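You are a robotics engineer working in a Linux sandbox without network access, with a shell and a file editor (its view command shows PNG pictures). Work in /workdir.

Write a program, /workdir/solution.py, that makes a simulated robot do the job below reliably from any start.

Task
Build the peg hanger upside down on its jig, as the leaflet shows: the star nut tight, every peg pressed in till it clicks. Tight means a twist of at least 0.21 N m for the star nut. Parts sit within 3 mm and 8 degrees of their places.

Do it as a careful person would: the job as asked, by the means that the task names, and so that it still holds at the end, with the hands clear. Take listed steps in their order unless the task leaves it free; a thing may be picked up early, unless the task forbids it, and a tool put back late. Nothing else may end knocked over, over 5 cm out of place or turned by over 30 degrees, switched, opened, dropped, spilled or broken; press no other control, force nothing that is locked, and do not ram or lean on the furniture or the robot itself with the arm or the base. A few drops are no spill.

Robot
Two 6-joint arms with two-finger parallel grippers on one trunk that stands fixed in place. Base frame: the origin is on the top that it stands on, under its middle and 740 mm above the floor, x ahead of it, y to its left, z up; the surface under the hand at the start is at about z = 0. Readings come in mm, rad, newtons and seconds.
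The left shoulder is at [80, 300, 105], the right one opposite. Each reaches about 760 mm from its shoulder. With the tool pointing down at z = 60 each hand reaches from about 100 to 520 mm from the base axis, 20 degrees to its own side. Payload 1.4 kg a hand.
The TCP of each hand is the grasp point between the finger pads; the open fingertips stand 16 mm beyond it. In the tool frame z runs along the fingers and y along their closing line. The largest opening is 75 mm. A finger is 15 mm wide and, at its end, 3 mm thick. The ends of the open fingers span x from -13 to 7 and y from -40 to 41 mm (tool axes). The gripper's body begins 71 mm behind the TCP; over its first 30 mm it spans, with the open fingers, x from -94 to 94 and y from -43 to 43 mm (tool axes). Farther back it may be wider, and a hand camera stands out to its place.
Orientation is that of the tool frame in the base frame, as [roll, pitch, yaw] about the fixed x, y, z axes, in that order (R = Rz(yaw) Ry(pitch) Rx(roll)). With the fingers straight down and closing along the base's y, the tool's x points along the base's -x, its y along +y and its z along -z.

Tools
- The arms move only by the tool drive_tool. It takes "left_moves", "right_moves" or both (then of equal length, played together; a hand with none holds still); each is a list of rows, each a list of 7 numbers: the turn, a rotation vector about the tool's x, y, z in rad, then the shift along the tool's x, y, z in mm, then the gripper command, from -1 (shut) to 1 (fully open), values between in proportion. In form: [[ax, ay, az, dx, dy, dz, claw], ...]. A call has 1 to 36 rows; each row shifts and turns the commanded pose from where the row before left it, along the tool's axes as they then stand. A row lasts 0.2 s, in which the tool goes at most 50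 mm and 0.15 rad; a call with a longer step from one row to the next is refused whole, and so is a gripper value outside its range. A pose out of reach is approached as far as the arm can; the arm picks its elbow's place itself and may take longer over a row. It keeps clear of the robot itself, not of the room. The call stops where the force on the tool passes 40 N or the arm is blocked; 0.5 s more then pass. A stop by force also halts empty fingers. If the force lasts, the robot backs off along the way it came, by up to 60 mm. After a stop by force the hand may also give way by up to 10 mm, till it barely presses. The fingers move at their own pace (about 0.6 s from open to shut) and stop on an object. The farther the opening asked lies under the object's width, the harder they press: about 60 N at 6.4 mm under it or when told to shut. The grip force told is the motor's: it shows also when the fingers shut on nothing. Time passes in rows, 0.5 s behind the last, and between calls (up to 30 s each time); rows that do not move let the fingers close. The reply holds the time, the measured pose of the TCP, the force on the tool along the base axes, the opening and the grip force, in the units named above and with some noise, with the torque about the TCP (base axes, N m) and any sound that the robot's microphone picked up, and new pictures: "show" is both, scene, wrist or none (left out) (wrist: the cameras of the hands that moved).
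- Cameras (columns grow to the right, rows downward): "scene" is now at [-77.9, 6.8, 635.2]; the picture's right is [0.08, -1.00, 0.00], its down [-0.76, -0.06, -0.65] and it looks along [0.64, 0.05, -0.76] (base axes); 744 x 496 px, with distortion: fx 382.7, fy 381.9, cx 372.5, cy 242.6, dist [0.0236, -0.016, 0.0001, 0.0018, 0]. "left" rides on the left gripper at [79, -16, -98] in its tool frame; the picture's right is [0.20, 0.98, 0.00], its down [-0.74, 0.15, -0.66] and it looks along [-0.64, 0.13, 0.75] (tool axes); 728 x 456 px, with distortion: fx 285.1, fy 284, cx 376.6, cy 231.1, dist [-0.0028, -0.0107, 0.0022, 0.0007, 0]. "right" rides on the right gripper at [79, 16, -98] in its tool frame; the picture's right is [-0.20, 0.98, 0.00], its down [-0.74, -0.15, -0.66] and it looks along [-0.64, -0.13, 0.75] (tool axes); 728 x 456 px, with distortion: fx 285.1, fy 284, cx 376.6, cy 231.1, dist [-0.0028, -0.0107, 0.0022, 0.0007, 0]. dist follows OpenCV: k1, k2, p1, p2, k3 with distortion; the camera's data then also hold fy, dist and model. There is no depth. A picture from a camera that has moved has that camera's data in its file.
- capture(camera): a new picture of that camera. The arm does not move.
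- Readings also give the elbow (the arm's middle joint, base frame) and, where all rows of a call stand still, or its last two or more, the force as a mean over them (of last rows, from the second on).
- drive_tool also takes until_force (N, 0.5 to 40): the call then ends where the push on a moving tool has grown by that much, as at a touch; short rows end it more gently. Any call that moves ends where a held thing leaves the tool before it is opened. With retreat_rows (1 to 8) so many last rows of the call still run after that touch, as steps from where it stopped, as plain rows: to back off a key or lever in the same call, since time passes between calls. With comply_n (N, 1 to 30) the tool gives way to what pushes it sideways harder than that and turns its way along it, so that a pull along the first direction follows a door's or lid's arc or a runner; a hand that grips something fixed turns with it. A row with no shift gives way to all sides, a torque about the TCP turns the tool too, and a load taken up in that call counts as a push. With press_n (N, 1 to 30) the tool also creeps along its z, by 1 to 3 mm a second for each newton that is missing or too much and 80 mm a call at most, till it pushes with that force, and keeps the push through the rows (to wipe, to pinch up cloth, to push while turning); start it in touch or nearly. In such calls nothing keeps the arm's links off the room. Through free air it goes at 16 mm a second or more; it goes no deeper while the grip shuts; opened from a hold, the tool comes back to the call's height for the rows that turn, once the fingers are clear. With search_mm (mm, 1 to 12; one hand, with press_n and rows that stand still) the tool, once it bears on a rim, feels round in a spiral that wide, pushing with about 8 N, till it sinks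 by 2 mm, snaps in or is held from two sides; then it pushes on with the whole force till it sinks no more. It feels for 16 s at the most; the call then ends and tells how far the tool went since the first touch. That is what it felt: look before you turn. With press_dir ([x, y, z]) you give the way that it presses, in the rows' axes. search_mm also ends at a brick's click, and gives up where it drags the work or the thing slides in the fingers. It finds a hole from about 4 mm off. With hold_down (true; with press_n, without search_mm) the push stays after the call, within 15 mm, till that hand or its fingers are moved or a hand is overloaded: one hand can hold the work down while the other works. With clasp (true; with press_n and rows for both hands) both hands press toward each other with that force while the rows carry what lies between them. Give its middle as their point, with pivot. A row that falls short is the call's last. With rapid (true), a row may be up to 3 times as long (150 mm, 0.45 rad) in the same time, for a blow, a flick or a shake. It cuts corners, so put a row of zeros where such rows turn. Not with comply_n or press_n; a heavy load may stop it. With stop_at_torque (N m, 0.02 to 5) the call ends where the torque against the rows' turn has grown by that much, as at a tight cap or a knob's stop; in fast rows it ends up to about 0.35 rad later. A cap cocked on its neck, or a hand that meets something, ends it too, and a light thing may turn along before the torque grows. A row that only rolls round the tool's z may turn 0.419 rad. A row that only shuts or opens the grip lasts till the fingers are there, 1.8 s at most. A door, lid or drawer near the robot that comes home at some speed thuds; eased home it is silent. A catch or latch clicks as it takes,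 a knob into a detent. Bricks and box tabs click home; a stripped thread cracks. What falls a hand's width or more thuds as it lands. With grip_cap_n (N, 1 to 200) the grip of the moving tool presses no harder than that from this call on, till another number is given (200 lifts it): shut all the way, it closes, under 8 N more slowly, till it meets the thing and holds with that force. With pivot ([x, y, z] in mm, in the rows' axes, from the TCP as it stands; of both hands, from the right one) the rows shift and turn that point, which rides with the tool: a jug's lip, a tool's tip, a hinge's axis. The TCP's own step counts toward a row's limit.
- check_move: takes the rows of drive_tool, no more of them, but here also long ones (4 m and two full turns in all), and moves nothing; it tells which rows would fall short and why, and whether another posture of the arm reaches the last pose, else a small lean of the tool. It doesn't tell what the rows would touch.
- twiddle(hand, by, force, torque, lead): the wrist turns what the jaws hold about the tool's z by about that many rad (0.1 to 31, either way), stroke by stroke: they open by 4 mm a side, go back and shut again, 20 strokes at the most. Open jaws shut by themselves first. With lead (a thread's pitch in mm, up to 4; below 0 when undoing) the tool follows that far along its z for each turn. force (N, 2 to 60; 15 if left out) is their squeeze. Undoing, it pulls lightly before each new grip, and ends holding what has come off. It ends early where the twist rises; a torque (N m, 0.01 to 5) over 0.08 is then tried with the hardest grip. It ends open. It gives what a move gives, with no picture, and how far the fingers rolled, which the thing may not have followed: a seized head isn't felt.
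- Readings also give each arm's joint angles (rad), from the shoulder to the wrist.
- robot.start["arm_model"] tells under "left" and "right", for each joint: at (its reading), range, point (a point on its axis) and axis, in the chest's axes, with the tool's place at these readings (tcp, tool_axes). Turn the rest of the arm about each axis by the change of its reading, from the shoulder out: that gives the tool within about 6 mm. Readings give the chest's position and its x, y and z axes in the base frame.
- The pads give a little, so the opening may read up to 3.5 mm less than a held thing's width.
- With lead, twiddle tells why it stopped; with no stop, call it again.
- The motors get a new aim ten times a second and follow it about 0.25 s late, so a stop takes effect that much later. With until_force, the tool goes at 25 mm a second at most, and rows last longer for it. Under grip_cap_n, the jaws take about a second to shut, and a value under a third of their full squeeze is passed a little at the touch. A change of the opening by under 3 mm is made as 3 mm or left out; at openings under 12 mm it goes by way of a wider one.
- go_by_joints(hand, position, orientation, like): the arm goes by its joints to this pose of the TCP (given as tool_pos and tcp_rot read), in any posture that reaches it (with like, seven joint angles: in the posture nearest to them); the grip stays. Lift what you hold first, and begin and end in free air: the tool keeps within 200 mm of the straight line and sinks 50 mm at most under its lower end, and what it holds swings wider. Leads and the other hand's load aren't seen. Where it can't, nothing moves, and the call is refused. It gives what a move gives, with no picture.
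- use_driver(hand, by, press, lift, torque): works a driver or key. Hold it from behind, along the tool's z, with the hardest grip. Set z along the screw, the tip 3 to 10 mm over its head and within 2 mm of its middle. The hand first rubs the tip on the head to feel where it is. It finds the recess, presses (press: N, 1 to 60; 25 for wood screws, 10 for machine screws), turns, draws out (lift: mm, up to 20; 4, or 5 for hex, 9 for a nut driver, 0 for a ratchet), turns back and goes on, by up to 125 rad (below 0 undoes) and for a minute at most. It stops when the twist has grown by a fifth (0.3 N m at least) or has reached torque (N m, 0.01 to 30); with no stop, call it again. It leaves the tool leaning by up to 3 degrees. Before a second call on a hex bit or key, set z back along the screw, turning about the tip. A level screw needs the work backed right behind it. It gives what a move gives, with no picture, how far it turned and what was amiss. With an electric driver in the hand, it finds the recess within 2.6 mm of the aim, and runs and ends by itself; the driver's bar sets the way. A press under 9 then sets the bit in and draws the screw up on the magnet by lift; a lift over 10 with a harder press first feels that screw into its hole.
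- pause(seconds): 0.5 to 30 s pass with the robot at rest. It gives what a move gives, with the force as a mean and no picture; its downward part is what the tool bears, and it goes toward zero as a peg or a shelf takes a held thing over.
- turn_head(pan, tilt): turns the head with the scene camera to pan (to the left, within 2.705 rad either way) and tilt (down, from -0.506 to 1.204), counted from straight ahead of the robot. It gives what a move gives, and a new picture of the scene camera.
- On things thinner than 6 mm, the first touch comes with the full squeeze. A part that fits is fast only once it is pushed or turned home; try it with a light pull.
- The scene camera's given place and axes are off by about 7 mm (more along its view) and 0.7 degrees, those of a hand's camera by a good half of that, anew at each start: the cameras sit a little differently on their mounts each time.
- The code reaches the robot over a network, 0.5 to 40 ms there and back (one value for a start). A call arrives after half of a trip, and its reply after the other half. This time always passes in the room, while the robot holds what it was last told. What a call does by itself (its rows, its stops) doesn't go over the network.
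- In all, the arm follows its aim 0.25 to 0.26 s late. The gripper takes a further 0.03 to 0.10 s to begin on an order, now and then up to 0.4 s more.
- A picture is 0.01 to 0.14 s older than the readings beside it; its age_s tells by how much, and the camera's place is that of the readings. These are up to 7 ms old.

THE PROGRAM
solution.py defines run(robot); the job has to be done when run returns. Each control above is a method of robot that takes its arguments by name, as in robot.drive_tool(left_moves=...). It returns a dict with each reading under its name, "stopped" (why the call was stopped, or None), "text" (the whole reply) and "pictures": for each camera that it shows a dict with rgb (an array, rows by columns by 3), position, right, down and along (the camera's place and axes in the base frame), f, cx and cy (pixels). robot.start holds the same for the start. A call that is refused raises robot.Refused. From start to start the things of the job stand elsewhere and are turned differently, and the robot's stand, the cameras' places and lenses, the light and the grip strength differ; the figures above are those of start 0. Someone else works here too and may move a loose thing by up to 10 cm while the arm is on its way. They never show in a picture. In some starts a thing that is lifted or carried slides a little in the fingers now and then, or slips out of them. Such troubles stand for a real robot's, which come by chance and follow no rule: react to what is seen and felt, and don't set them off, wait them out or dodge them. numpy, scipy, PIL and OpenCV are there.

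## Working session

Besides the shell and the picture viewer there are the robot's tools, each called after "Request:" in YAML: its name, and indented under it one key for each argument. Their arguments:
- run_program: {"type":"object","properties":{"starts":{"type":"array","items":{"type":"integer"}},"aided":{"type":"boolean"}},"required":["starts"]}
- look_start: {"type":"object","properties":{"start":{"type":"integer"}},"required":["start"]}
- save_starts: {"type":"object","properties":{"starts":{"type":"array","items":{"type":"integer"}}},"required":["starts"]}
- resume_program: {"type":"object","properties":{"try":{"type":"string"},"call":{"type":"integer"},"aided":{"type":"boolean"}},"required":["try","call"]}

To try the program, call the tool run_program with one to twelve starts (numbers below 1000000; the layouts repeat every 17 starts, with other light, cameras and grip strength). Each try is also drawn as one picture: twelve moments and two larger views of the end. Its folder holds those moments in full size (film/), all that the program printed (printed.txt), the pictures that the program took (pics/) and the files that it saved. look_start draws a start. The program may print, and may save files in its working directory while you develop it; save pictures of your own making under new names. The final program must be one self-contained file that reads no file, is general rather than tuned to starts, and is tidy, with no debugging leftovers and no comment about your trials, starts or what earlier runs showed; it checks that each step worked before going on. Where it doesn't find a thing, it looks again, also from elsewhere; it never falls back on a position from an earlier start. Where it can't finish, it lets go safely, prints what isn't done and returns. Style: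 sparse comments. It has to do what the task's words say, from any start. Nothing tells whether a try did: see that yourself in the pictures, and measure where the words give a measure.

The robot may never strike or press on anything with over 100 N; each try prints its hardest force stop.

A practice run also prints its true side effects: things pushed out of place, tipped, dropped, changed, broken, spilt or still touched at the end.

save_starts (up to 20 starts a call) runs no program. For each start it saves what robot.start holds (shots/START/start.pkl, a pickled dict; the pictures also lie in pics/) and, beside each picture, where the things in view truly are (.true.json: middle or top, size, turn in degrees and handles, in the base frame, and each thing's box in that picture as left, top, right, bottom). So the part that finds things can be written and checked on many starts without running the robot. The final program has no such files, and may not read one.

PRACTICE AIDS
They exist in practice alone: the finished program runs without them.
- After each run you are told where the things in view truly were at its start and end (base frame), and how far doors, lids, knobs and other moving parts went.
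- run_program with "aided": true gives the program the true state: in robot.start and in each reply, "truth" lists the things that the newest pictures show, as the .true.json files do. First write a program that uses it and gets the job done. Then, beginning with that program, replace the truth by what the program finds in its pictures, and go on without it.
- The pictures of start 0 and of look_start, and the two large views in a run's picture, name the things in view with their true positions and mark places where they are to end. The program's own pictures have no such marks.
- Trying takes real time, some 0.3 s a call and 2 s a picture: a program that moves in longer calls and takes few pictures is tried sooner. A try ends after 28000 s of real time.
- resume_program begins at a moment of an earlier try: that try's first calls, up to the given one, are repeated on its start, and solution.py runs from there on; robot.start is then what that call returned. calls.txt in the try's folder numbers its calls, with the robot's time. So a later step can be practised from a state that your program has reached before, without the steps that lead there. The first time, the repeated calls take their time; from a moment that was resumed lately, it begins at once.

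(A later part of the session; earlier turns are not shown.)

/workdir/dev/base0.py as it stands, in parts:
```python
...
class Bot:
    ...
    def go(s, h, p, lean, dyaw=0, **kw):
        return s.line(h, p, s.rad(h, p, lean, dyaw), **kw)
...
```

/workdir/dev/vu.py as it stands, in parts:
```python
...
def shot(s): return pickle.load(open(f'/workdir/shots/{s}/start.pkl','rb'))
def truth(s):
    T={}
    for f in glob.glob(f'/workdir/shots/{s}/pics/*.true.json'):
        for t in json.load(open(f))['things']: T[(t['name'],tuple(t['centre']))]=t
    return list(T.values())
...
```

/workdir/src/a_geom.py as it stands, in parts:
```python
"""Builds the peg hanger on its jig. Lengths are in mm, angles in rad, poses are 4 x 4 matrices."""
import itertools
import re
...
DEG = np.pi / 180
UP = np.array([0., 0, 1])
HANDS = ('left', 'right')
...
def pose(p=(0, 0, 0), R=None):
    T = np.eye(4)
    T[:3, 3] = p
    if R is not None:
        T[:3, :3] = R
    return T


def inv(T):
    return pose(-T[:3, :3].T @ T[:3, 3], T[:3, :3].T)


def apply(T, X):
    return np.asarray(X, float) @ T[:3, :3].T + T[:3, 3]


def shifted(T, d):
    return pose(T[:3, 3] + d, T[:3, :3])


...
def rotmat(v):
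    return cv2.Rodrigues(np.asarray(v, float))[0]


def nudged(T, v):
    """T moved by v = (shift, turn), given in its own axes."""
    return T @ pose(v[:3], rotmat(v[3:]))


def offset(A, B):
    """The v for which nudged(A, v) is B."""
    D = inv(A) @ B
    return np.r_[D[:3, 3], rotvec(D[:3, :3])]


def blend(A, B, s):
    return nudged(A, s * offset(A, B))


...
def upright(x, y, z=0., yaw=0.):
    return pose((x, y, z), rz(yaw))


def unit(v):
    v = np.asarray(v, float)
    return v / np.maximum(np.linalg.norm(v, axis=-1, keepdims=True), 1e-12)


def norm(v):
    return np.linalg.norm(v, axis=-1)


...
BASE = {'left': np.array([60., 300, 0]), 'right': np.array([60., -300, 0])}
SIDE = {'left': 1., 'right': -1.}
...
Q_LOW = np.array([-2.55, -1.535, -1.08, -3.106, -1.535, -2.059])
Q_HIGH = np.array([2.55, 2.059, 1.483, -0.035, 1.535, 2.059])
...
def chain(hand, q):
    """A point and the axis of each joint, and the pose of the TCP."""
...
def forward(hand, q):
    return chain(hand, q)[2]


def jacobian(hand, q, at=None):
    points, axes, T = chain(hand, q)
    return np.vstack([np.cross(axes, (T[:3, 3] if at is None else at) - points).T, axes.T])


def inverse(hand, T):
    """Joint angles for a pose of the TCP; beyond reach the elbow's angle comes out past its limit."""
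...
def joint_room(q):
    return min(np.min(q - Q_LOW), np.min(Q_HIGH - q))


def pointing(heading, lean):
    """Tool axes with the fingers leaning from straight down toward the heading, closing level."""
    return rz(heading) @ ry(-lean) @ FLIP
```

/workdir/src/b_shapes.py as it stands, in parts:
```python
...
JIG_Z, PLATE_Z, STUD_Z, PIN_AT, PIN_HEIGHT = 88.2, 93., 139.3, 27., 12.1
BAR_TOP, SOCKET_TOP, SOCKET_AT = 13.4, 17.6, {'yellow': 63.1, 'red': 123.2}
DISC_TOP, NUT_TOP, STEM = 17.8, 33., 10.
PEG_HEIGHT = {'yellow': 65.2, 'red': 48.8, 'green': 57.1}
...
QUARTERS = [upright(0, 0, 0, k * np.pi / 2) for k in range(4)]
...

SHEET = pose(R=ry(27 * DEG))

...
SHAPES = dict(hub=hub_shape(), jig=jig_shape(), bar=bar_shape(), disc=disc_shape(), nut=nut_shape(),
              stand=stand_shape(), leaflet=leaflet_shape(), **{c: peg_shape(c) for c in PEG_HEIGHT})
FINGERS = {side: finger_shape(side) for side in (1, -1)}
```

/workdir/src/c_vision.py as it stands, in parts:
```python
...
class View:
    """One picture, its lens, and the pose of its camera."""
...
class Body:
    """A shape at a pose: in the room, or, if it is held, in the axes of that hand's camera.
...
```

View /tmp/m1.png

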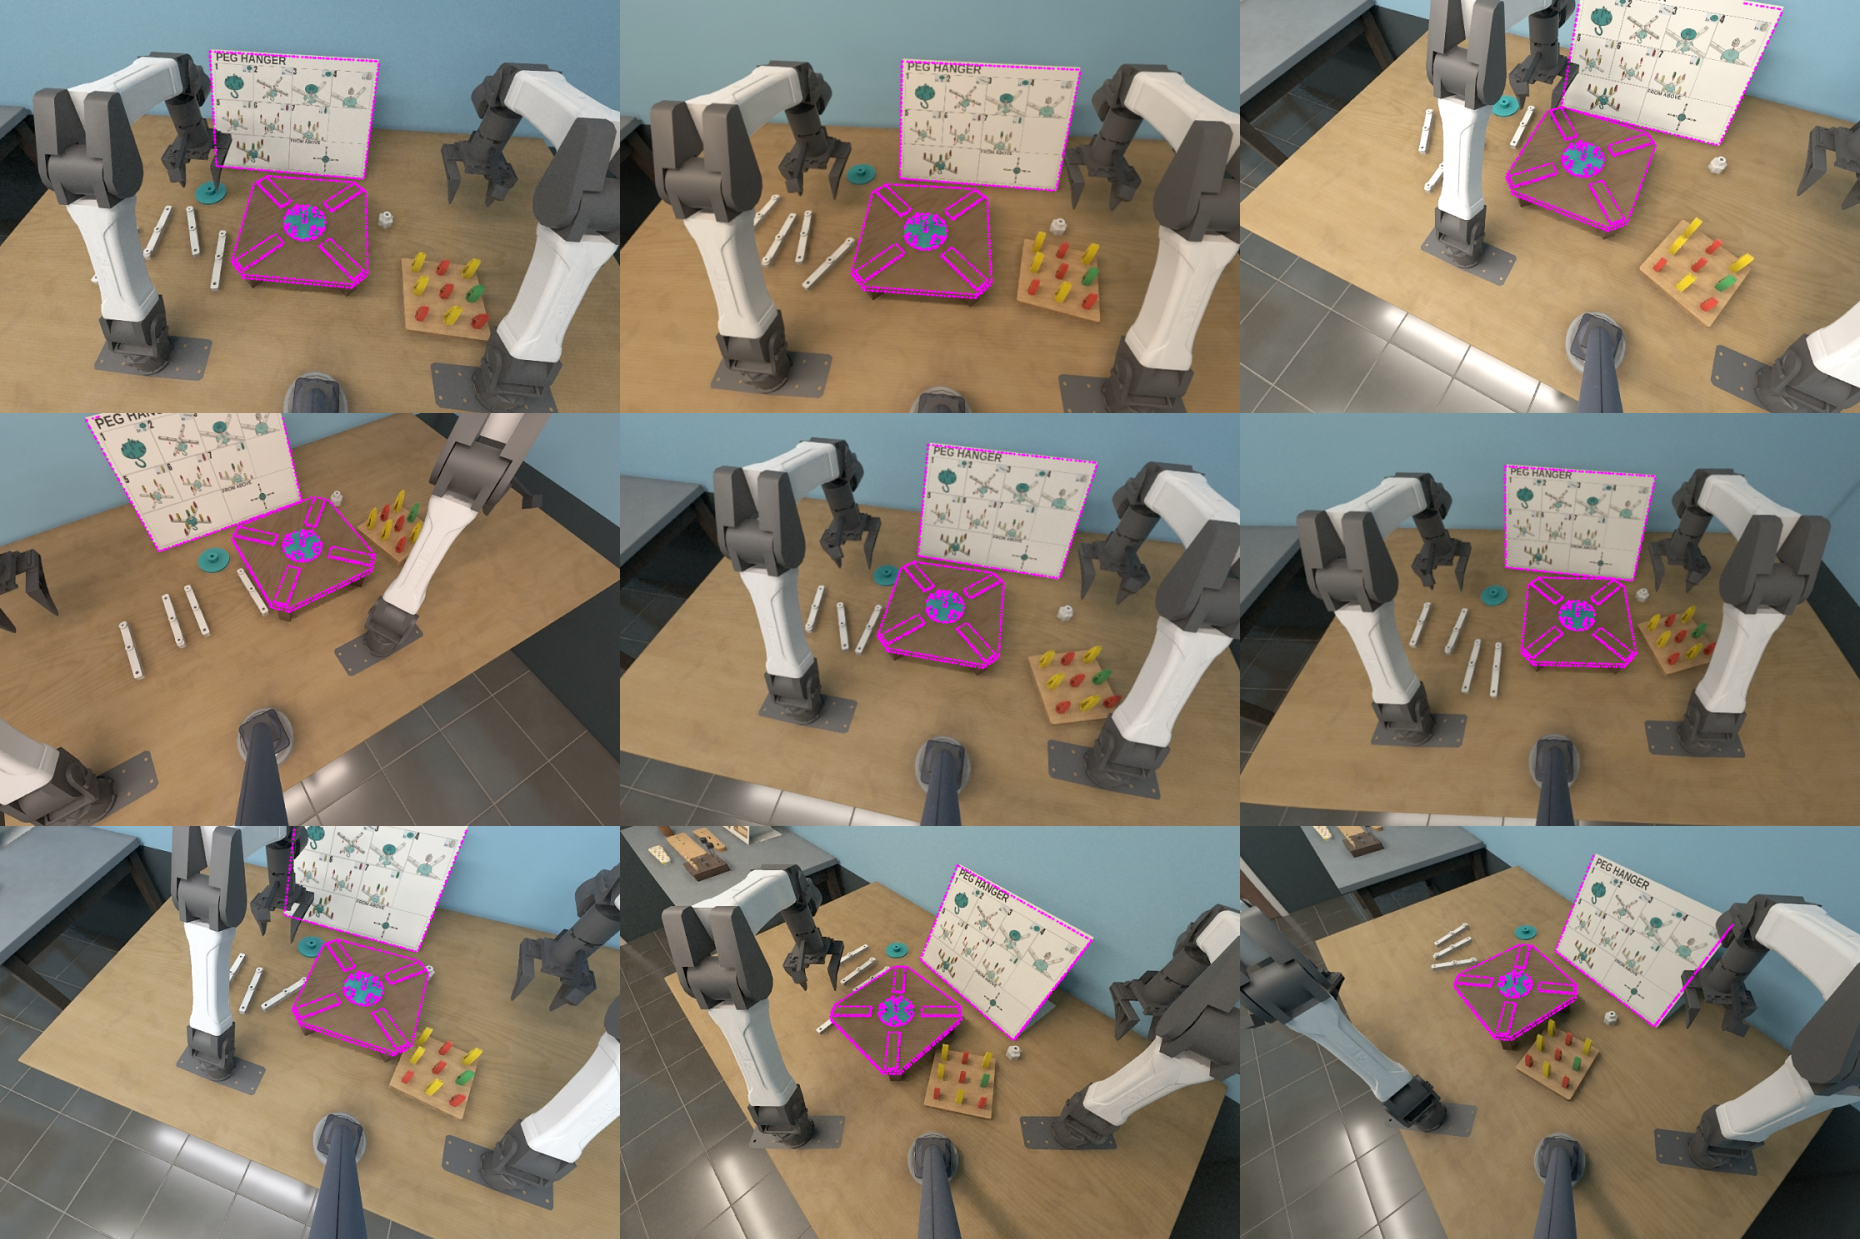

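```bash
cd /workdir && sed -i 's/SHEET = pose(R=ry(27 \* DEG))/SHEET = pose(R=ry(25 * DEG))/' src/b_shapes.py && cat > src/d_arm.py <<'EOF'


# ---------------------------------------------------------------- keeping clear

FINGER_BALLS = np.array([(x, y, z, r) for z, xs, y, r in (
    (12.5, (-8, -2.5, 3), 1.5, 3), (5, (-12, -5, 2), 2, 3.5), (-3, (-18, -9, 1), 3, 4), (-13, (-27, -18, -9, 0), 4, 5),
    (-25, (-36, -19, -2), 7, 7), (-38, (-46, -25, -4), 10, 9), (-55, (-62, -35, -7), 13, 12),
    (-70, (-80, -44, -10), 12, 15)) for x in xs], float)
PALM_BALLS = np.array([(x, y, -90, 22) for x in (-68, -20) for y in (-28, 0, 28)]
                      + [(-44, 0, -120, 36), (-44, 0, -160, 36), (-85, 0, -105, 25)], float)


def moved_balls(T, balls):
    return np.c_[apply(T, balls[:, :3]), balls[:, 3]]


def hand_balls(hand, gap):
    """Balls that cover the gripper and its camera, in the tool's axes; the fingers come first."""
    finger = FINGER_BALLS + [0, gap / 2, 0, 0]
    camera, root = np.array([87., -17.5 * SIDE[hand], -108]), np.array([-44., 0, -135])
    stalk = [(*(camera + k * (root - camera)), 8) for k in (.18, .3, .42, .54, .66)]
    return np.vstack([finger, finger * [1, -1, 1, 1], PALM_BALLS, [(*camera, 19)], stalk])


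def arm_balls(hand, q, on_tool):
    points, axes, T = chain(hand, q)
    links = [(*(points[4] + 75 * axes[4] + k * (points[3] - points[4])), 48) for k in (-.3, .3)]
    links += [(*(points[i] + k * (points[i - 1] - points[i])), 44) for i, count in ((4, 2), (3, 5))
              for k in np.arange(count) / count]
    return np.vstack([moved_balls(T, on_tool), links])


def upper_arm_balls(hand, q):
    points = chain(hand, q)[0]
    return np.array([(*(points[1] + k * (points[2] - points[1])), 52) for k in np.linspace(-.25, 1, 8)])


class Obstacles:
    """Tells how far balls are from each of a list of things, and (last) from the table and the robot."""

    def __init__(self, things, balls=()):
        groups = [[(thing.T @ T, size) for T, size in thing.shape.blocks] for thing in things]
        groups.append([(pose((0, 0, -500)), (5000, 5000, 500, 0)), (pose((-30, 0, 350)), (70, 70, 350, 70))]
                      + [(pose(base + 70 * UP), (58, 58, 70, 58)) for base in BASE.values()]
                      + [(pose(ball[:3]), (ball[3],) * 4) for ball in balls])
        self.starts = np.cumsum([0] + [len(group) for group in groups[:-1]])
        self.frames = np.array([inv(T)[:3] for group in groups for T, _ in group])
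        self.sizes = np.array([size for group in groups for _, size in group], float)

    def gaps(self, balls):
        X = np.abs(self.frames[:, :, :3] @ balls[:, :3].T + self.frames[:, :, 3:])
        half_x, half_y, half_z, corner = self.sizes.T[:, :, None]
        dx, dy, dz = X[:, 0] - half_x + corner, X[:, 1] - half_y + corner, X[:, 2] - half_z
        level = np.hypot(np.maximum(dx, 0), np.maximum(dy, 0)) + np.minimum(np.maximum(dx, dy), 0) - corner
        gap = np.hypot(np.maximum(level, 0), np.maximum(dz, 0)) + np.minimum(np.maximum(level, dz), 0)
        return np.minimum.reduceat((gap - balls[:, 3]).min(1), self.starts)


# ---------------------------------------------------------------- calibration

class Calibration:
    """A Kalman filter for what lies between readings and truth. For each arm: the joints' offsets, their sag,
    their play (which changes as the arm moves) and the camera's seat; and a level shift of all that is on the table."""
    PLAY = np.array([2, 2.5, 2.5, 3, 3, 3]) * 1e-3
    SPREAD = np.r_[np.array([.8, .9, .9, 3, 2, 2]) * DEG, 0, 1.5e-5, 2e-5, 4e-5, 4e-5, 4e-5, PLAY, 4, 4, 7, [.5 * DEG] * 3]
    FIRST = {'left': 0, 'right': 24}

    def __init__(self):
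        self.x = np.zeros(51)
        self.P = np.diag(np.r_[self.SPREAD, self.SPREAD, 9, 9, 1.2 * DEG] ** 2)
        self.last = {}

    def slopes(self, hand, q):
        levers = jacobian(hand, q, apply(forward(hand, q), [-35, 0, -100]))[2] + [0, 250, 220, 40, 0, 0]
        return np.hstack([np.eye(6), np.diag(levers), np.eye(6)])

    def joint_errors(self, hand, q):
        k = self.FIRST[hand]
        return self.slopes(hand, q) @ self.x[k:k + 18]

    def seat(self, hand):
        k = self.FIRST[hand]
        return self.x[k + 18:k + 24]

    def moved_to(self, hand, q):
        keep = np.exp(-norm(q - self.last.get(hand, q)) / 0.6 - 0.03)
        self.last[hand] = q
        play = self.FIRST[hand] + np.arange(12, 18)
        self.x[play] *= keep
        self.P[play] *= keep
        self.P[:, play] *= keep
        self.P[play, play] += (1 - keep ** 2) * self.PLAY ** 2

    def seat_slopes(self, hand):
        J = np.zeros((6, 51))
        J[:, self.FIRST[hand] + 18:self.FIRST[hand] + 24] = np.eye(6)
        return J

    def camera_slopes(self, hand, q, camera, centre):
        """How the state moves the camera, in its own axes, against the things on the table."""
        J, own = self.seat_slopes(hand), np.kron(np.eye(2), camera[:3, :3].T)
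        k = self.FIRST[hand]
        J[:, k:k + 18] = own @ jacobian(hand, q, camera[:3, 3]) @ self.slopes(hand, q)
        J[:, 48:] = -own @ np.array([np.eye(6)[0], np.eye(6)[1], np.r_[np.cross(UP, camera[:3, 3] - centre), UP]]).T
        return J

    def spread(self, J):
        return J @ self.P @ J.T + np.diag([.15] * 3 + [.03 * DEG] * 3) ** 2

    def learn(self, J, change, cov):
        """Takes in a fit that began with the spread of J, moved the camera by change and left it cov.
        Returns the level shift (x, y, yaw) that is due for the things on the table."""
        before = self.spread(J)
        gain = self.P @ J.T @ np.linalg.inv(before)
        self.x += gain @ change
        self.P -= gain @ (before - cov) @ gain.T
        shift, self.x[48:] = self.x[48:].copy(), 0
        return shift


# ---------------------------------------------------------------- moving an arm

class Trouble(Exception):
    """A step did not go as planned."""


def read_pose(reply, hand):
    return pose(reply[hand + '_tool_pos'], Rotation.from_euler('xyz', reply[hand + '_tcp_rot']).as_matrix())


class Arm:
    """Moves one arm. Joint angles and poses are the true ones, as far as the calibration knows them."""
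    FRICTION = np.array([1.5, 4.5, 4.5, 3, 3, 3]) * 1e-3
    WIDEST = 75.

    def __init__(self, link, calibration, hand):
        self.link, self.calibration, self.hand = link, calibration, hand
        self.aim, self.claw = self.reading, 2 * min(self.gap / self.WIDEST, 1) - 1
        self.camera_seat = inv(read_pose(link.reply, hand)) @ View(link.reply['pictures'][hand]).T
        self.held = self.hold = None

    @property
    def reading(self):
        return inverse(self.hand, read_pose(self.link.reply, self.hand))

    @property
    def q(self):
        return self.reading + self.calibration.joint_errors(self.hand, self.reading)

    @property
    def T(self):
        return forward(self.hand, self.q)

    @property
    def gap(self):
        return self.link.reply[self.hand + '_finger_gap']

    @property
    def mount(self):
        return nudged(self.camera_seat, self.calibration.seat(self.hand))

    def as_read(self, q):
        return q - self.calibration.joint_errors(self.hand, q - self.calibration.joint_errors(self.hand, q))

    def room(self, q):
        """How far these joint angles are from the nearest limit."""
        k = Calibration.FIRST[self.hand]
        return joint_room(q - self.calibration.x[k:k + 6])

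    def on_tool(self, gap=None):
        balls = hand_balls(self.hand, self.gap if gap is None else gap)
        return balls if self.held is None else np.vstack([balls, moved_balls(self.hold, self.held.shape.balls)])

    def balls(self):
        return np.vstack([arm_balls(self.hand, self.q, self.on_tool()), upper_arm_balls(self.hand, self.q)])

    def fingers(self):
        return [Body(FINGERS[side], inv(self.mount) @ pose((0, side * self.gap / 2, 0)), held=True) for side in FINGERS]

    def play(self, aims, **options):
        """Commands the joint readings in aims, one a row."""
        reply = self.link.reply
        for first in range(0, len(aims), 36):
            chunk = aims[first:first + 36]
            poses = [forward(self.hand, q) for q in (self.aim, *chunk)]
            rows = [[*np.roll(offset(A, B), 3).tolist(), self.claw] for A, B in zip(poses, poses[1:])]
            reply = self.link.call('drive_tool', **{self.hand + '_moves': rows}, **options)
            self.aim = chunk[-1]
            if reply['stopped'] or 'out of reach' in reply['text']:
                self.aim = self.reading
                break
        return reply

    def steps(self, path, step):
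        """Rows of at most step mm along a path of true joint angles."""
        aims, last = [], self.aim
        for q in map(self.as_read, path):
            if joint_room(q) < 0.003:
                raise Trouble('out of reach')
            between = [forward(self.hand, last + k * (q - last)) for k in np.linspace(0, 1, 7)]
            moves = np.array([offset(A, B) for A, B in zip(between, between[1:])])
            count = int(6 * max(norm(moves[:, :3]).max() / step, norm(moves[:, 3:]).max() / min(.13, step / 120))) + 1
            aims += [last + (q - last) * (k + 1) / count for k in range(count)]
            last = q
        return aims

    def follow(self, path, step=35., **options):
        reply = self.play(self.steps(path, step), **options)
        if reply['stopped'] or 'out of reach' in reply['text']:
            raise Trouble(f'the {self.hand} arm was stopped on its way')
        return reply

    def straight(self, goal):
        start = self.T
        count = int(norm(goal[:3, 3] - start[:3, 3]) / 12) + 1
        return [inverse(self.hand, pose(start[:3, 3] + (goal - start)[:3, 3] * k, blend(start, goal, k)[:3, :3]))
                for k in np.arange(1, count + 1) / count]

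    def slide(self, goal, step=12., **options):
        return self.follow(self.straight(goal), step, **options)

    def settle(self, goal, tolerance, point=(0, 0, 0), tries=5):
        """Leads each joint past its friction till the point (tool axes) lies within tolerance of its goal."""
        wanted = self.as_read(inverse(self.hand, goal))
        for _ in range(tries):
            if norm((apply(self.T, point) - apply(goal, point)) * [1, 1, .5]) < tolerance:
                return True
            miss = wanted - self.reading
            way = np.sign(miss)
            lead = way * np.maximum(way * (self.aim - self.reading), self.FRICTION)
            aim = np.where(np.abs(miss) > 6e-4, wanted + lead, self.aim)
            self.play([np.clip(aim, Q_LOW, Q_HIGH)] * 2)
        return False

    def open(self, gap):
        self.claw = float(np.clip(2 * gap / self.WIDEST - 1, -1, 1))
        return self.play([self.aim])

    def shut(self, force=200):
        self.claw = -1.
        return self.play([self.aim] * 2, grip_cap_n=force)

    def lifted(self, q, z, inward=0.):
        """Joint angles with the TCP raised to z, leaning out and drawn in as far as that takes."""
        T = forward(self.hand, q)
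        out = unit((T[:3, 3] - BASE[self.hand]) * [1, 1, 0])
        for pitch in np.arange(0, 70, 2) * DEG:
            point = T[:3, 3] + UP * max(z - T[2, 3], 0) - out * inward
            higher = inverse(self.hand, pose(point, rotmat(np.cross(out, UP) * pitch) @ T[:3, :3]))
            if self.room(higher) > min(0.05, self.room(q) - 1e-6):
                return higher
        return None


class Link:
    """The robot, and its newest readings."""

    def __init__(self, robot):
        self.robot, self.reply, self.sounds = robot, robot.start, []

    def call(self, tool, **arguments):
        reply = getattr(self.robot, tool)(**arguments)
        if 'left_tool_pos' in reply:
            self.reply = reply
        return reply
EOF
cat > src/e_plan.py <<'EOF'


# ---------------------------------------------------------------- planning

class Thing:
    """Something on the table. Its state is fixed, loose, held or placed."""

    def __init__(self, kind, T, state='loose'):
        self.kind, self.shape, self.T, self.state = kind, SHAPES[kind], T, state
        self.checked = False


class Grasp:
    """Where the TCP lies in a part's axes, how wide the part is there, and how little that is liked."""

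    def __init__(self, point, heading, lean, width, cost=0.):
        R = pointing(heading, lean)
        self.T, self.width, self.lean = pose(point - R @ [-1, 0, 6], R), width, lean
        self.opening, self.cost = width + 17, cost


def lowest_grip(lean):
    """The lowest that the middle of the pads may be over a surface."""
    return 1.5 + 10 * np.cos(lean) + max(8 * np.sin(lean), -12 * np.sin(lean))


def grasps_of(kind):
    leans = np.arange(0, 51, 5) * DEG
    if kind == 'bar':
        return [Grasp((x, 0, lowest_grip(lean)), heading, lean, 16, cost + abs(lean - .1) * 3 + heading * .2)
                for x, cost in ((36, 0), (48, .3), (80, 1.5)) for heading in (0, np.pi) for lean in (-.35, -.17, *leans)]
    if kind in ('disc', 'nut'):
        floor, width = (4.6, 26) if kind == 'disc' else (0, 33)
        return [Grasp((0, 0, floor + lowest_grip(lean)), heading, lean, width, abs(lean - .2) * 3)
                for heading in np.arange(12) * 30 * DEG + (0 if kind == 'disc' else 0) for lean in leans]
    height = PEG_HEIGHT[kind]
    return [Grasp((0, 0, z), k * np.pi / 2, lean, 13 if k % 2 else 16, cost + abs(lean - .3) * 3 + (0 if k % 2 else .5))
            for k in range(4) for lean in leans for z, cost in ((.4 * height, 0), (.56 * height, .5))]


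GRASPS = {kind: grasps_of(kind) for kind in ('bar', 'disc', 'nut', *PEG_HEIGHT)}
ENTRY = dict(bar=PIN_HEIGHT, disc=STUD_Z - PLATE_Z - BAR_TOP, nut=STUD_Z - PLATE_Z - BAR_TOP - DISC_TOP,
             **{colour: STEM for colour in PEG_HEIGHT})
HOPELESS = 1000.


def clear_above(kind):
    """How far a hand rises to be clear of a part that it has let go."""
    return 22 + PEG_HEIGHT.get(kind, 20) * .7


def approach(arm, goal, grasp, kind, rise, obstacles):
    """The cost of coming down onto a TCP pose, the last rise mm without turning, and the gaps on that way."""
    path = [inverse(arm.hand, shifted(goal, UP * z)) for z in (0, rise / 2, rise)]
    room = min(map(arm.room, path))
    if room < 0.06:
        return None
    over = arm.lifted(path[-1], goal[2, 3] + max(rise, clear_above(kind)))
    if over is None:
        return None
    both = np.vstack([hand_balls(arm.hand, grasp.opening), hand_balls(arm.hand, grasp.width)[:2 * len(FINGER_BALLS)]])
    # The fingertips are meant to come close to what the part lies on.
    both[:, 3] += np.where(both[:, 2] > 10, -3, np.where(both[:, 2] < -80, 4, 0))
    gaps = np.min([obstacles.gaps(arm_balls(arm.hand, q, both)) for q in (*path, (path[-1] + over) / 2, over)], 0)
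    reach = norm(goal[:2, 3] - BASE[arm.hand][:2])
    return 0.1 / room + (reach / 450) ** 2 + 2 * max(abs(path[0][5]) - 1.2, 0) + abs(path[0][4]), gaps


def crowding(gap):
    return HOPELESS if gap < 1.5 else 8 / gap


class Options:
    """The ways in which each arm and grasp can get at each of some poses of a kind of part."""

    def __init__(self, arms, kind, poses, rise, others, grasps=None):
        stand_ins = [Thing(kind, choices[0]) for choices in poses]
        obstacles, self.ways = Obstacles(others + stand_ins), [[] for _ in poses]
        for arm, grasp, (i, choices) in itertools.product(arms, grasps or GRASPS[kind], enumerate(poses)):
            for T in choices:
                way = approach(arm, T @ grasp.T, grasp, kind, rise, obstacles)
                if way:
                    cost, gaps = way
                    fixed = min(gaps[-1], *gaps[:len(others)])
                    if crowding(fixed) < HOPELESS:
                        self.ways[i].append(((arm, grasp), T, cost, fixed, gaps[len(others):-1]))

    def costs(self, i, present):
        """The cost and pose for each (arm, grasp) at pose i, when the poses in present are taken by parts."""
        found = {}
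        for key, T, cost, fixed, gaps in self.ways[i]:
            cost += crowding(min([fixed] + [gaps[k] for k in present if k != i]))
            if cost < found.get(key, (HOPELESS,))[0]:
                found[key] = cost, T
        return found


def plan_step(arms, parts, seats, others):
    """The first move of the cheapest order that brings the parts to the seats: (part, seat's number, arm, grasp).
    Arm and grasp are None if no single grasp will do."""
    kind = parts[0].kind
    picks = Options(arms, kind, [[part.T] for part in parts], STEM + 4 if kind in PEG_HEIGHT else 6, others)
    places = Options(arms, kind, seats, ENTRY[kind] + 9, others)

    @functools.cache
    def best(loose, free):
        if not loose:
            return 0, None
        moves, taken = [], set(range(len(seats))) - free
        for (i, pick), (j, place) in itertools.product([(i, picks.costs(i, loose)) for i in loose],
                                                       [(j, places.costs(j, taken)) for j in free]):
            direct = [(pick[key][0] + place[key][0] + key[1].cost, key) for key in pick if key in place]
            detour = 40 + sum(min([cost for cost, _ in side.values()], default=200) for side in (pick, place))
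            cost, key = min(direct + [(detour, (None, None))], key=lambda move: move[0])
            moves.append((cost + best(loose - {i}, free - {j})[0], (parts[i], j, *key)))
        return min(moves, key=lambda move: move[0])
    return best(frozenset(range(len(parts))), frozenset(range(len(seats))))


def path_margin(arm, path, obstacles, on_tool):
    """The least gap along a path of joint angles, less what is wanted there: more, the farther from its ends."""
    samples = [a + (b - a) * k for a, b in zip(path, path[1:])
               for k in np.linspace(0, 1, int(np.abs(b - a).max() / 0.035) + 2)]
    balls = [arm_balls(arm.hand, q, on_tool) for q in samples]
    gaps = np.array([obstacles.gaps(b).min() for b in balls])
    run = np.r_[0, np.cumsum([norm(b[0, :3] - a[0, :3]) for a, b in zip(balls, balls[1:])])]
    wanted = np.minimum(24, np.minimum(gaps[0] + .15 * run, gaps[-1] + .15 * (run[-1] - run)) - 2)
    return np.min(gaps - wanted), gaps[len(gaps) // 8:-len(gaps) // 8].min(initial=99)


def route(arm, goal, obstacles):
    """A path of joint angles to the goal, over the things on the table."""
    start, on_tool, tried = arm.q, arm.on_tool(), []
    top = max(forward(arm.hand, q)[2, 3] for q in (start, goal))
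    for inward, z in [(0, 0)] + list(itertools.product((0, 70, 150), top + np.array([0, 30, 60, 100, 150, 210]))):
        path = [start, arm.lifted(start, z, inward), arm.lifted(goal, z, inward), goal]
        if any(q is None for q in path):
            continue
        margin, least = path_margin(arm, path, obstacles, on_tool)
        if margin >= 0:
            return path[1:], 38.
        tried.append((margin, least, path[1:]))
    _, least, path = max(tried, key=lambda entry: entry[0], default=(0, 0, None))
    if least < 3:
        raise Trouble(f'no free way for the {arm.hand} arm')
    return path, 12.


def viewpoint(arm, target, obstacles, distance, swing=0., gap=25.):
    """Joint angles from which the hand's camera sees the target from about that far, as steeply as it can."""
    radial = np.arctan2(*(target - BASE[arm.hand])[1::-1])
    sight = np.array([-np.sin(19 * DEG), .1 * SIDE[arm.hand], np.cos(19 * DEG)])
    options = itertools.product(np.arange(0, 61, 4), (0, 20, -20, 40, -40, 65, -65), (0, 25, 50, 90, 140, 200))
    for lean, turn, extra in sorted(options, key=lambda o: o[0] + .6 * abs(o[1]) + .35 * o[2]):
        R = pointing(radial + swing + turn * DEG, lean * DEG)
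        q = inverse(arm.hand, pose(target - R @ (arm.camera_seat[:3, 3] + sight * (distance + extra)), R))
        if arm.room(q) > 0.06 and obstacles.gaps(arm_balls(arm.hand, q, arm.on_tool())).min() > gap:
            return lean + .35 * extra + norm(target - BASE[arm.hand]) / 30, q
    return HOPELESS, None
EOF
sed -i 's/^import itertools$/import functools\nimport itertools/' src/a_geom.py
cat > /tmp/p1.py <<'EOF'
exec(open('/workdir/dev/vu.py').read())
HUBS={0:(320,50,45),1:(320,50,45),2:(320,150,45),3:(316,-241,45),4:(318,55,45),5:(315,-55,45),6:(320,50,45),7:(315,-50,45),8:(312,48,45),9:(320,150,45),10:(325,50,45),11:(320,50,45),12:(312,-48,45),13:(322,50,45),14:(325,50,45),15:(332,92,0),16:(397,163,0)}
LEAF={0:(234,77,-2),1:(236,-109,-1),2:(227,-86,4),3:(227,102,-2),4:(240,-82,-1),5:(232,45,-8),6:(243,34,4),7:(245,52,0),8:(213,-133,9),9:(228,26,-9),10:(247,-11,0),11:(250,-79,1),12:(253,122,0),13:(240,55,2),14:(256,111,-2),15:(227,-13,-50),16:(242,-98,-42)}
def layout(s):
    x,y,a=HUBS[s]; H=upright(x,y,0,a*DEG); lx,ly,la=LEAF[s]
    things=[Thing('hub',H,'fixed'),Thing('jig',H,'fixed'),Thing('leaflet',upright(x,y,0,la*DEG)@upright(lx,ly),'fixed')]
    for t in truth(s):
        n=t['name']; T=upright(*t['centre'][:2],0,t['yaw']*DEG)
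        if n=='hanger arm': things.append(Thing('bar',T@upright(-62,0)))
        elif n=='lock disc': things.append(Thing('disc',T))
        elif n=='star nut': things.append(Thing('nut',T))
        elif n=='peg stand': things.append(Thing('stand',T,'fixed'))
        elif n.endswith('peg'): things.append(Thing(n.split()[-2],shifted(T,UP*15)))
    return H,things
def seats_of(H,kind):
    half=upright(0,0,0,np.pi)
    if kind=='bar': return [[H@Q@upright(PIN_AT,0,PLATE_Z)] for Q in QUARTERS]
    if kind in SOCKET_AT: return [[H@Q@upright(PIN_AT+SOCKET_AT[kind],0,PLATE_Z+SOCKET_TOP)@x for x in (np.eye(4),half)] for Q in QUARTERS]
    z=PLATE_Z+BAR_TOP+{'disc':0,'nut':DISC_TOP,'green':DISC_TOP+NUT_TOP}[kind]
    return [[H@upright(0,0,z,a*DEG) for a in range(0,360,90 if kind=='green' else 30)]]
class R: pass
if __name__=='__main__':
  for s in map(int,sys.argv[1:]):
    r=R(); r.start=shot(s); link=Link(r); cal=Calibration(); cal.x[[3,27]]=-2.3*DEG
    arms=[Arm(link,cal,h) for h in HANDS]; H,things=layout(s); out=[]; t0=time.time()
    for kind in ('bar','disc','nut','yellow','red','green'):
        seats=seats_of(H,kind); o=[]
        while parts:=[t for t in things if t.kind==kind and t.state=='loose']:
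            cost,(part,j,arm,g)=plan_step(arms,parts,seats,[t for t in things if t not in parts])
            o.append(f'{arm.hand[0].upper()}{g.lean/DEG:.0f}'+('s' if g.width==16 and kind!='bar' else '') if arm else f'--({cost:.0f})')
            part.T=seats.pop(j)[0]; part.state='placed'
        out.append(kind[0]+':'+' '.join(o))
    print(s,' | '.join(out),round(time.time()-t0),flush=True)
EOF
(python /tmp/p1.py 0 1 2 3 4 5 6 7 8 > /tmp/pa.txt &  python /tmp/p1.py 9 10 11 12 13 14 15 16 > /tmp/pb.txt; wait); cat /tmp/pa.txt /tmp/pb.txt
```

```text
0 b:L10 L15 L10 L5 | d:L20 | n:R30 | y:R25 R20 R35s R15s | r:L25s L40s R15s R20 | g:R25s 10
1 b:L5 L15 L10 L10 | d:L20 | n:R20 | y:L30 R20 R15s R25 | r:L20 R15s R20 R25 | g:R25 10
2 b:L15 L5 L10 L10 | d:L15 | n:R35 | y:L15s L20 L20 R30 | r:L20s L15 R25 R20s | g:L20 10
3 b:R10 R10 --(249) R30 | d:R15 | n:R15 | y:R15 R20s R15 R15 | r:R15 R20s R15 R20 | g:R20 9
4 b:L20 L5 L10 L10 | d:L15 | n:R20 | y:L35s R20 R35s R15s | r:R15s R20 L30s L35s | g:R25s 10
5 b:L15 L25 L40 R15 | d:L25 | n:R15 | y:R20 R15s R20 R20s | r:R5s R30s R20 R20 | g:R20 10
6 b:L15 L10 L10 L10 | d:L15 | n:R25 | y:R20 R35s R30 R15s | r:R20 R25 L25s R15s | g:R25 10
7 b:R15 L25 L15 L35 | d:L20 | n:R15 | y:R15s R20 R20s R20 | r:R15 R15s R30s R20 | g:R20 9
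8 b:L15 L10 L10 L5 | d:L20 | n:R25 | y:R15s R20 R20 R30s | r:L40 R25 R20s R15 | g:R25s 9
9 b:L10 L10 L10 L5 | d:L15 | n:L20 | y:L15s L20 L20 R30 | r:L20 L20s R20s R25 | g:L20 10
10 b:L10 L10 L10 L15 | d:L20 | n:R25 | y:R25 R20 R35s R20s | r:L25 R20 R10s R25 | g:R25s 10
11 b:L10 L30 L10 L10 | d:L20 | n:R20 | y:R20 R20 R35s R20s | r:L25 R5 R20 R25 | g:R25s 9
12 b:R20 L25 L15 L35 | d:L20 | n:R15 | y:R15s R20 R20 R20s | r:R15s R20 R30s R20 | g:R20 10
13 b:L10 L15 L10 L10 | d:L20 | n:R20 | y:R20 R25 R35s R15s | r:L40 R15s R20 R25 | g:R25 9
14 b:L15 L10 L10 L10 | d:L20 | n:R45 | y:L20 L15s R20 R35s | r:L15s L20 R20 R15s | g:R25 10
15 b:L15 --(257) L40 L15 | d:L45 | n:R25 | y:L20s L15 R50s R20 | r:L15 R20s L25s L20 | g:L25 11
16 b:L-20 L15 L45 --(243) | d:--(242) | n:L20 | y:L20 --(250) L15s L20 | r:L25 L30s L15 L20 | g:L20 9
```

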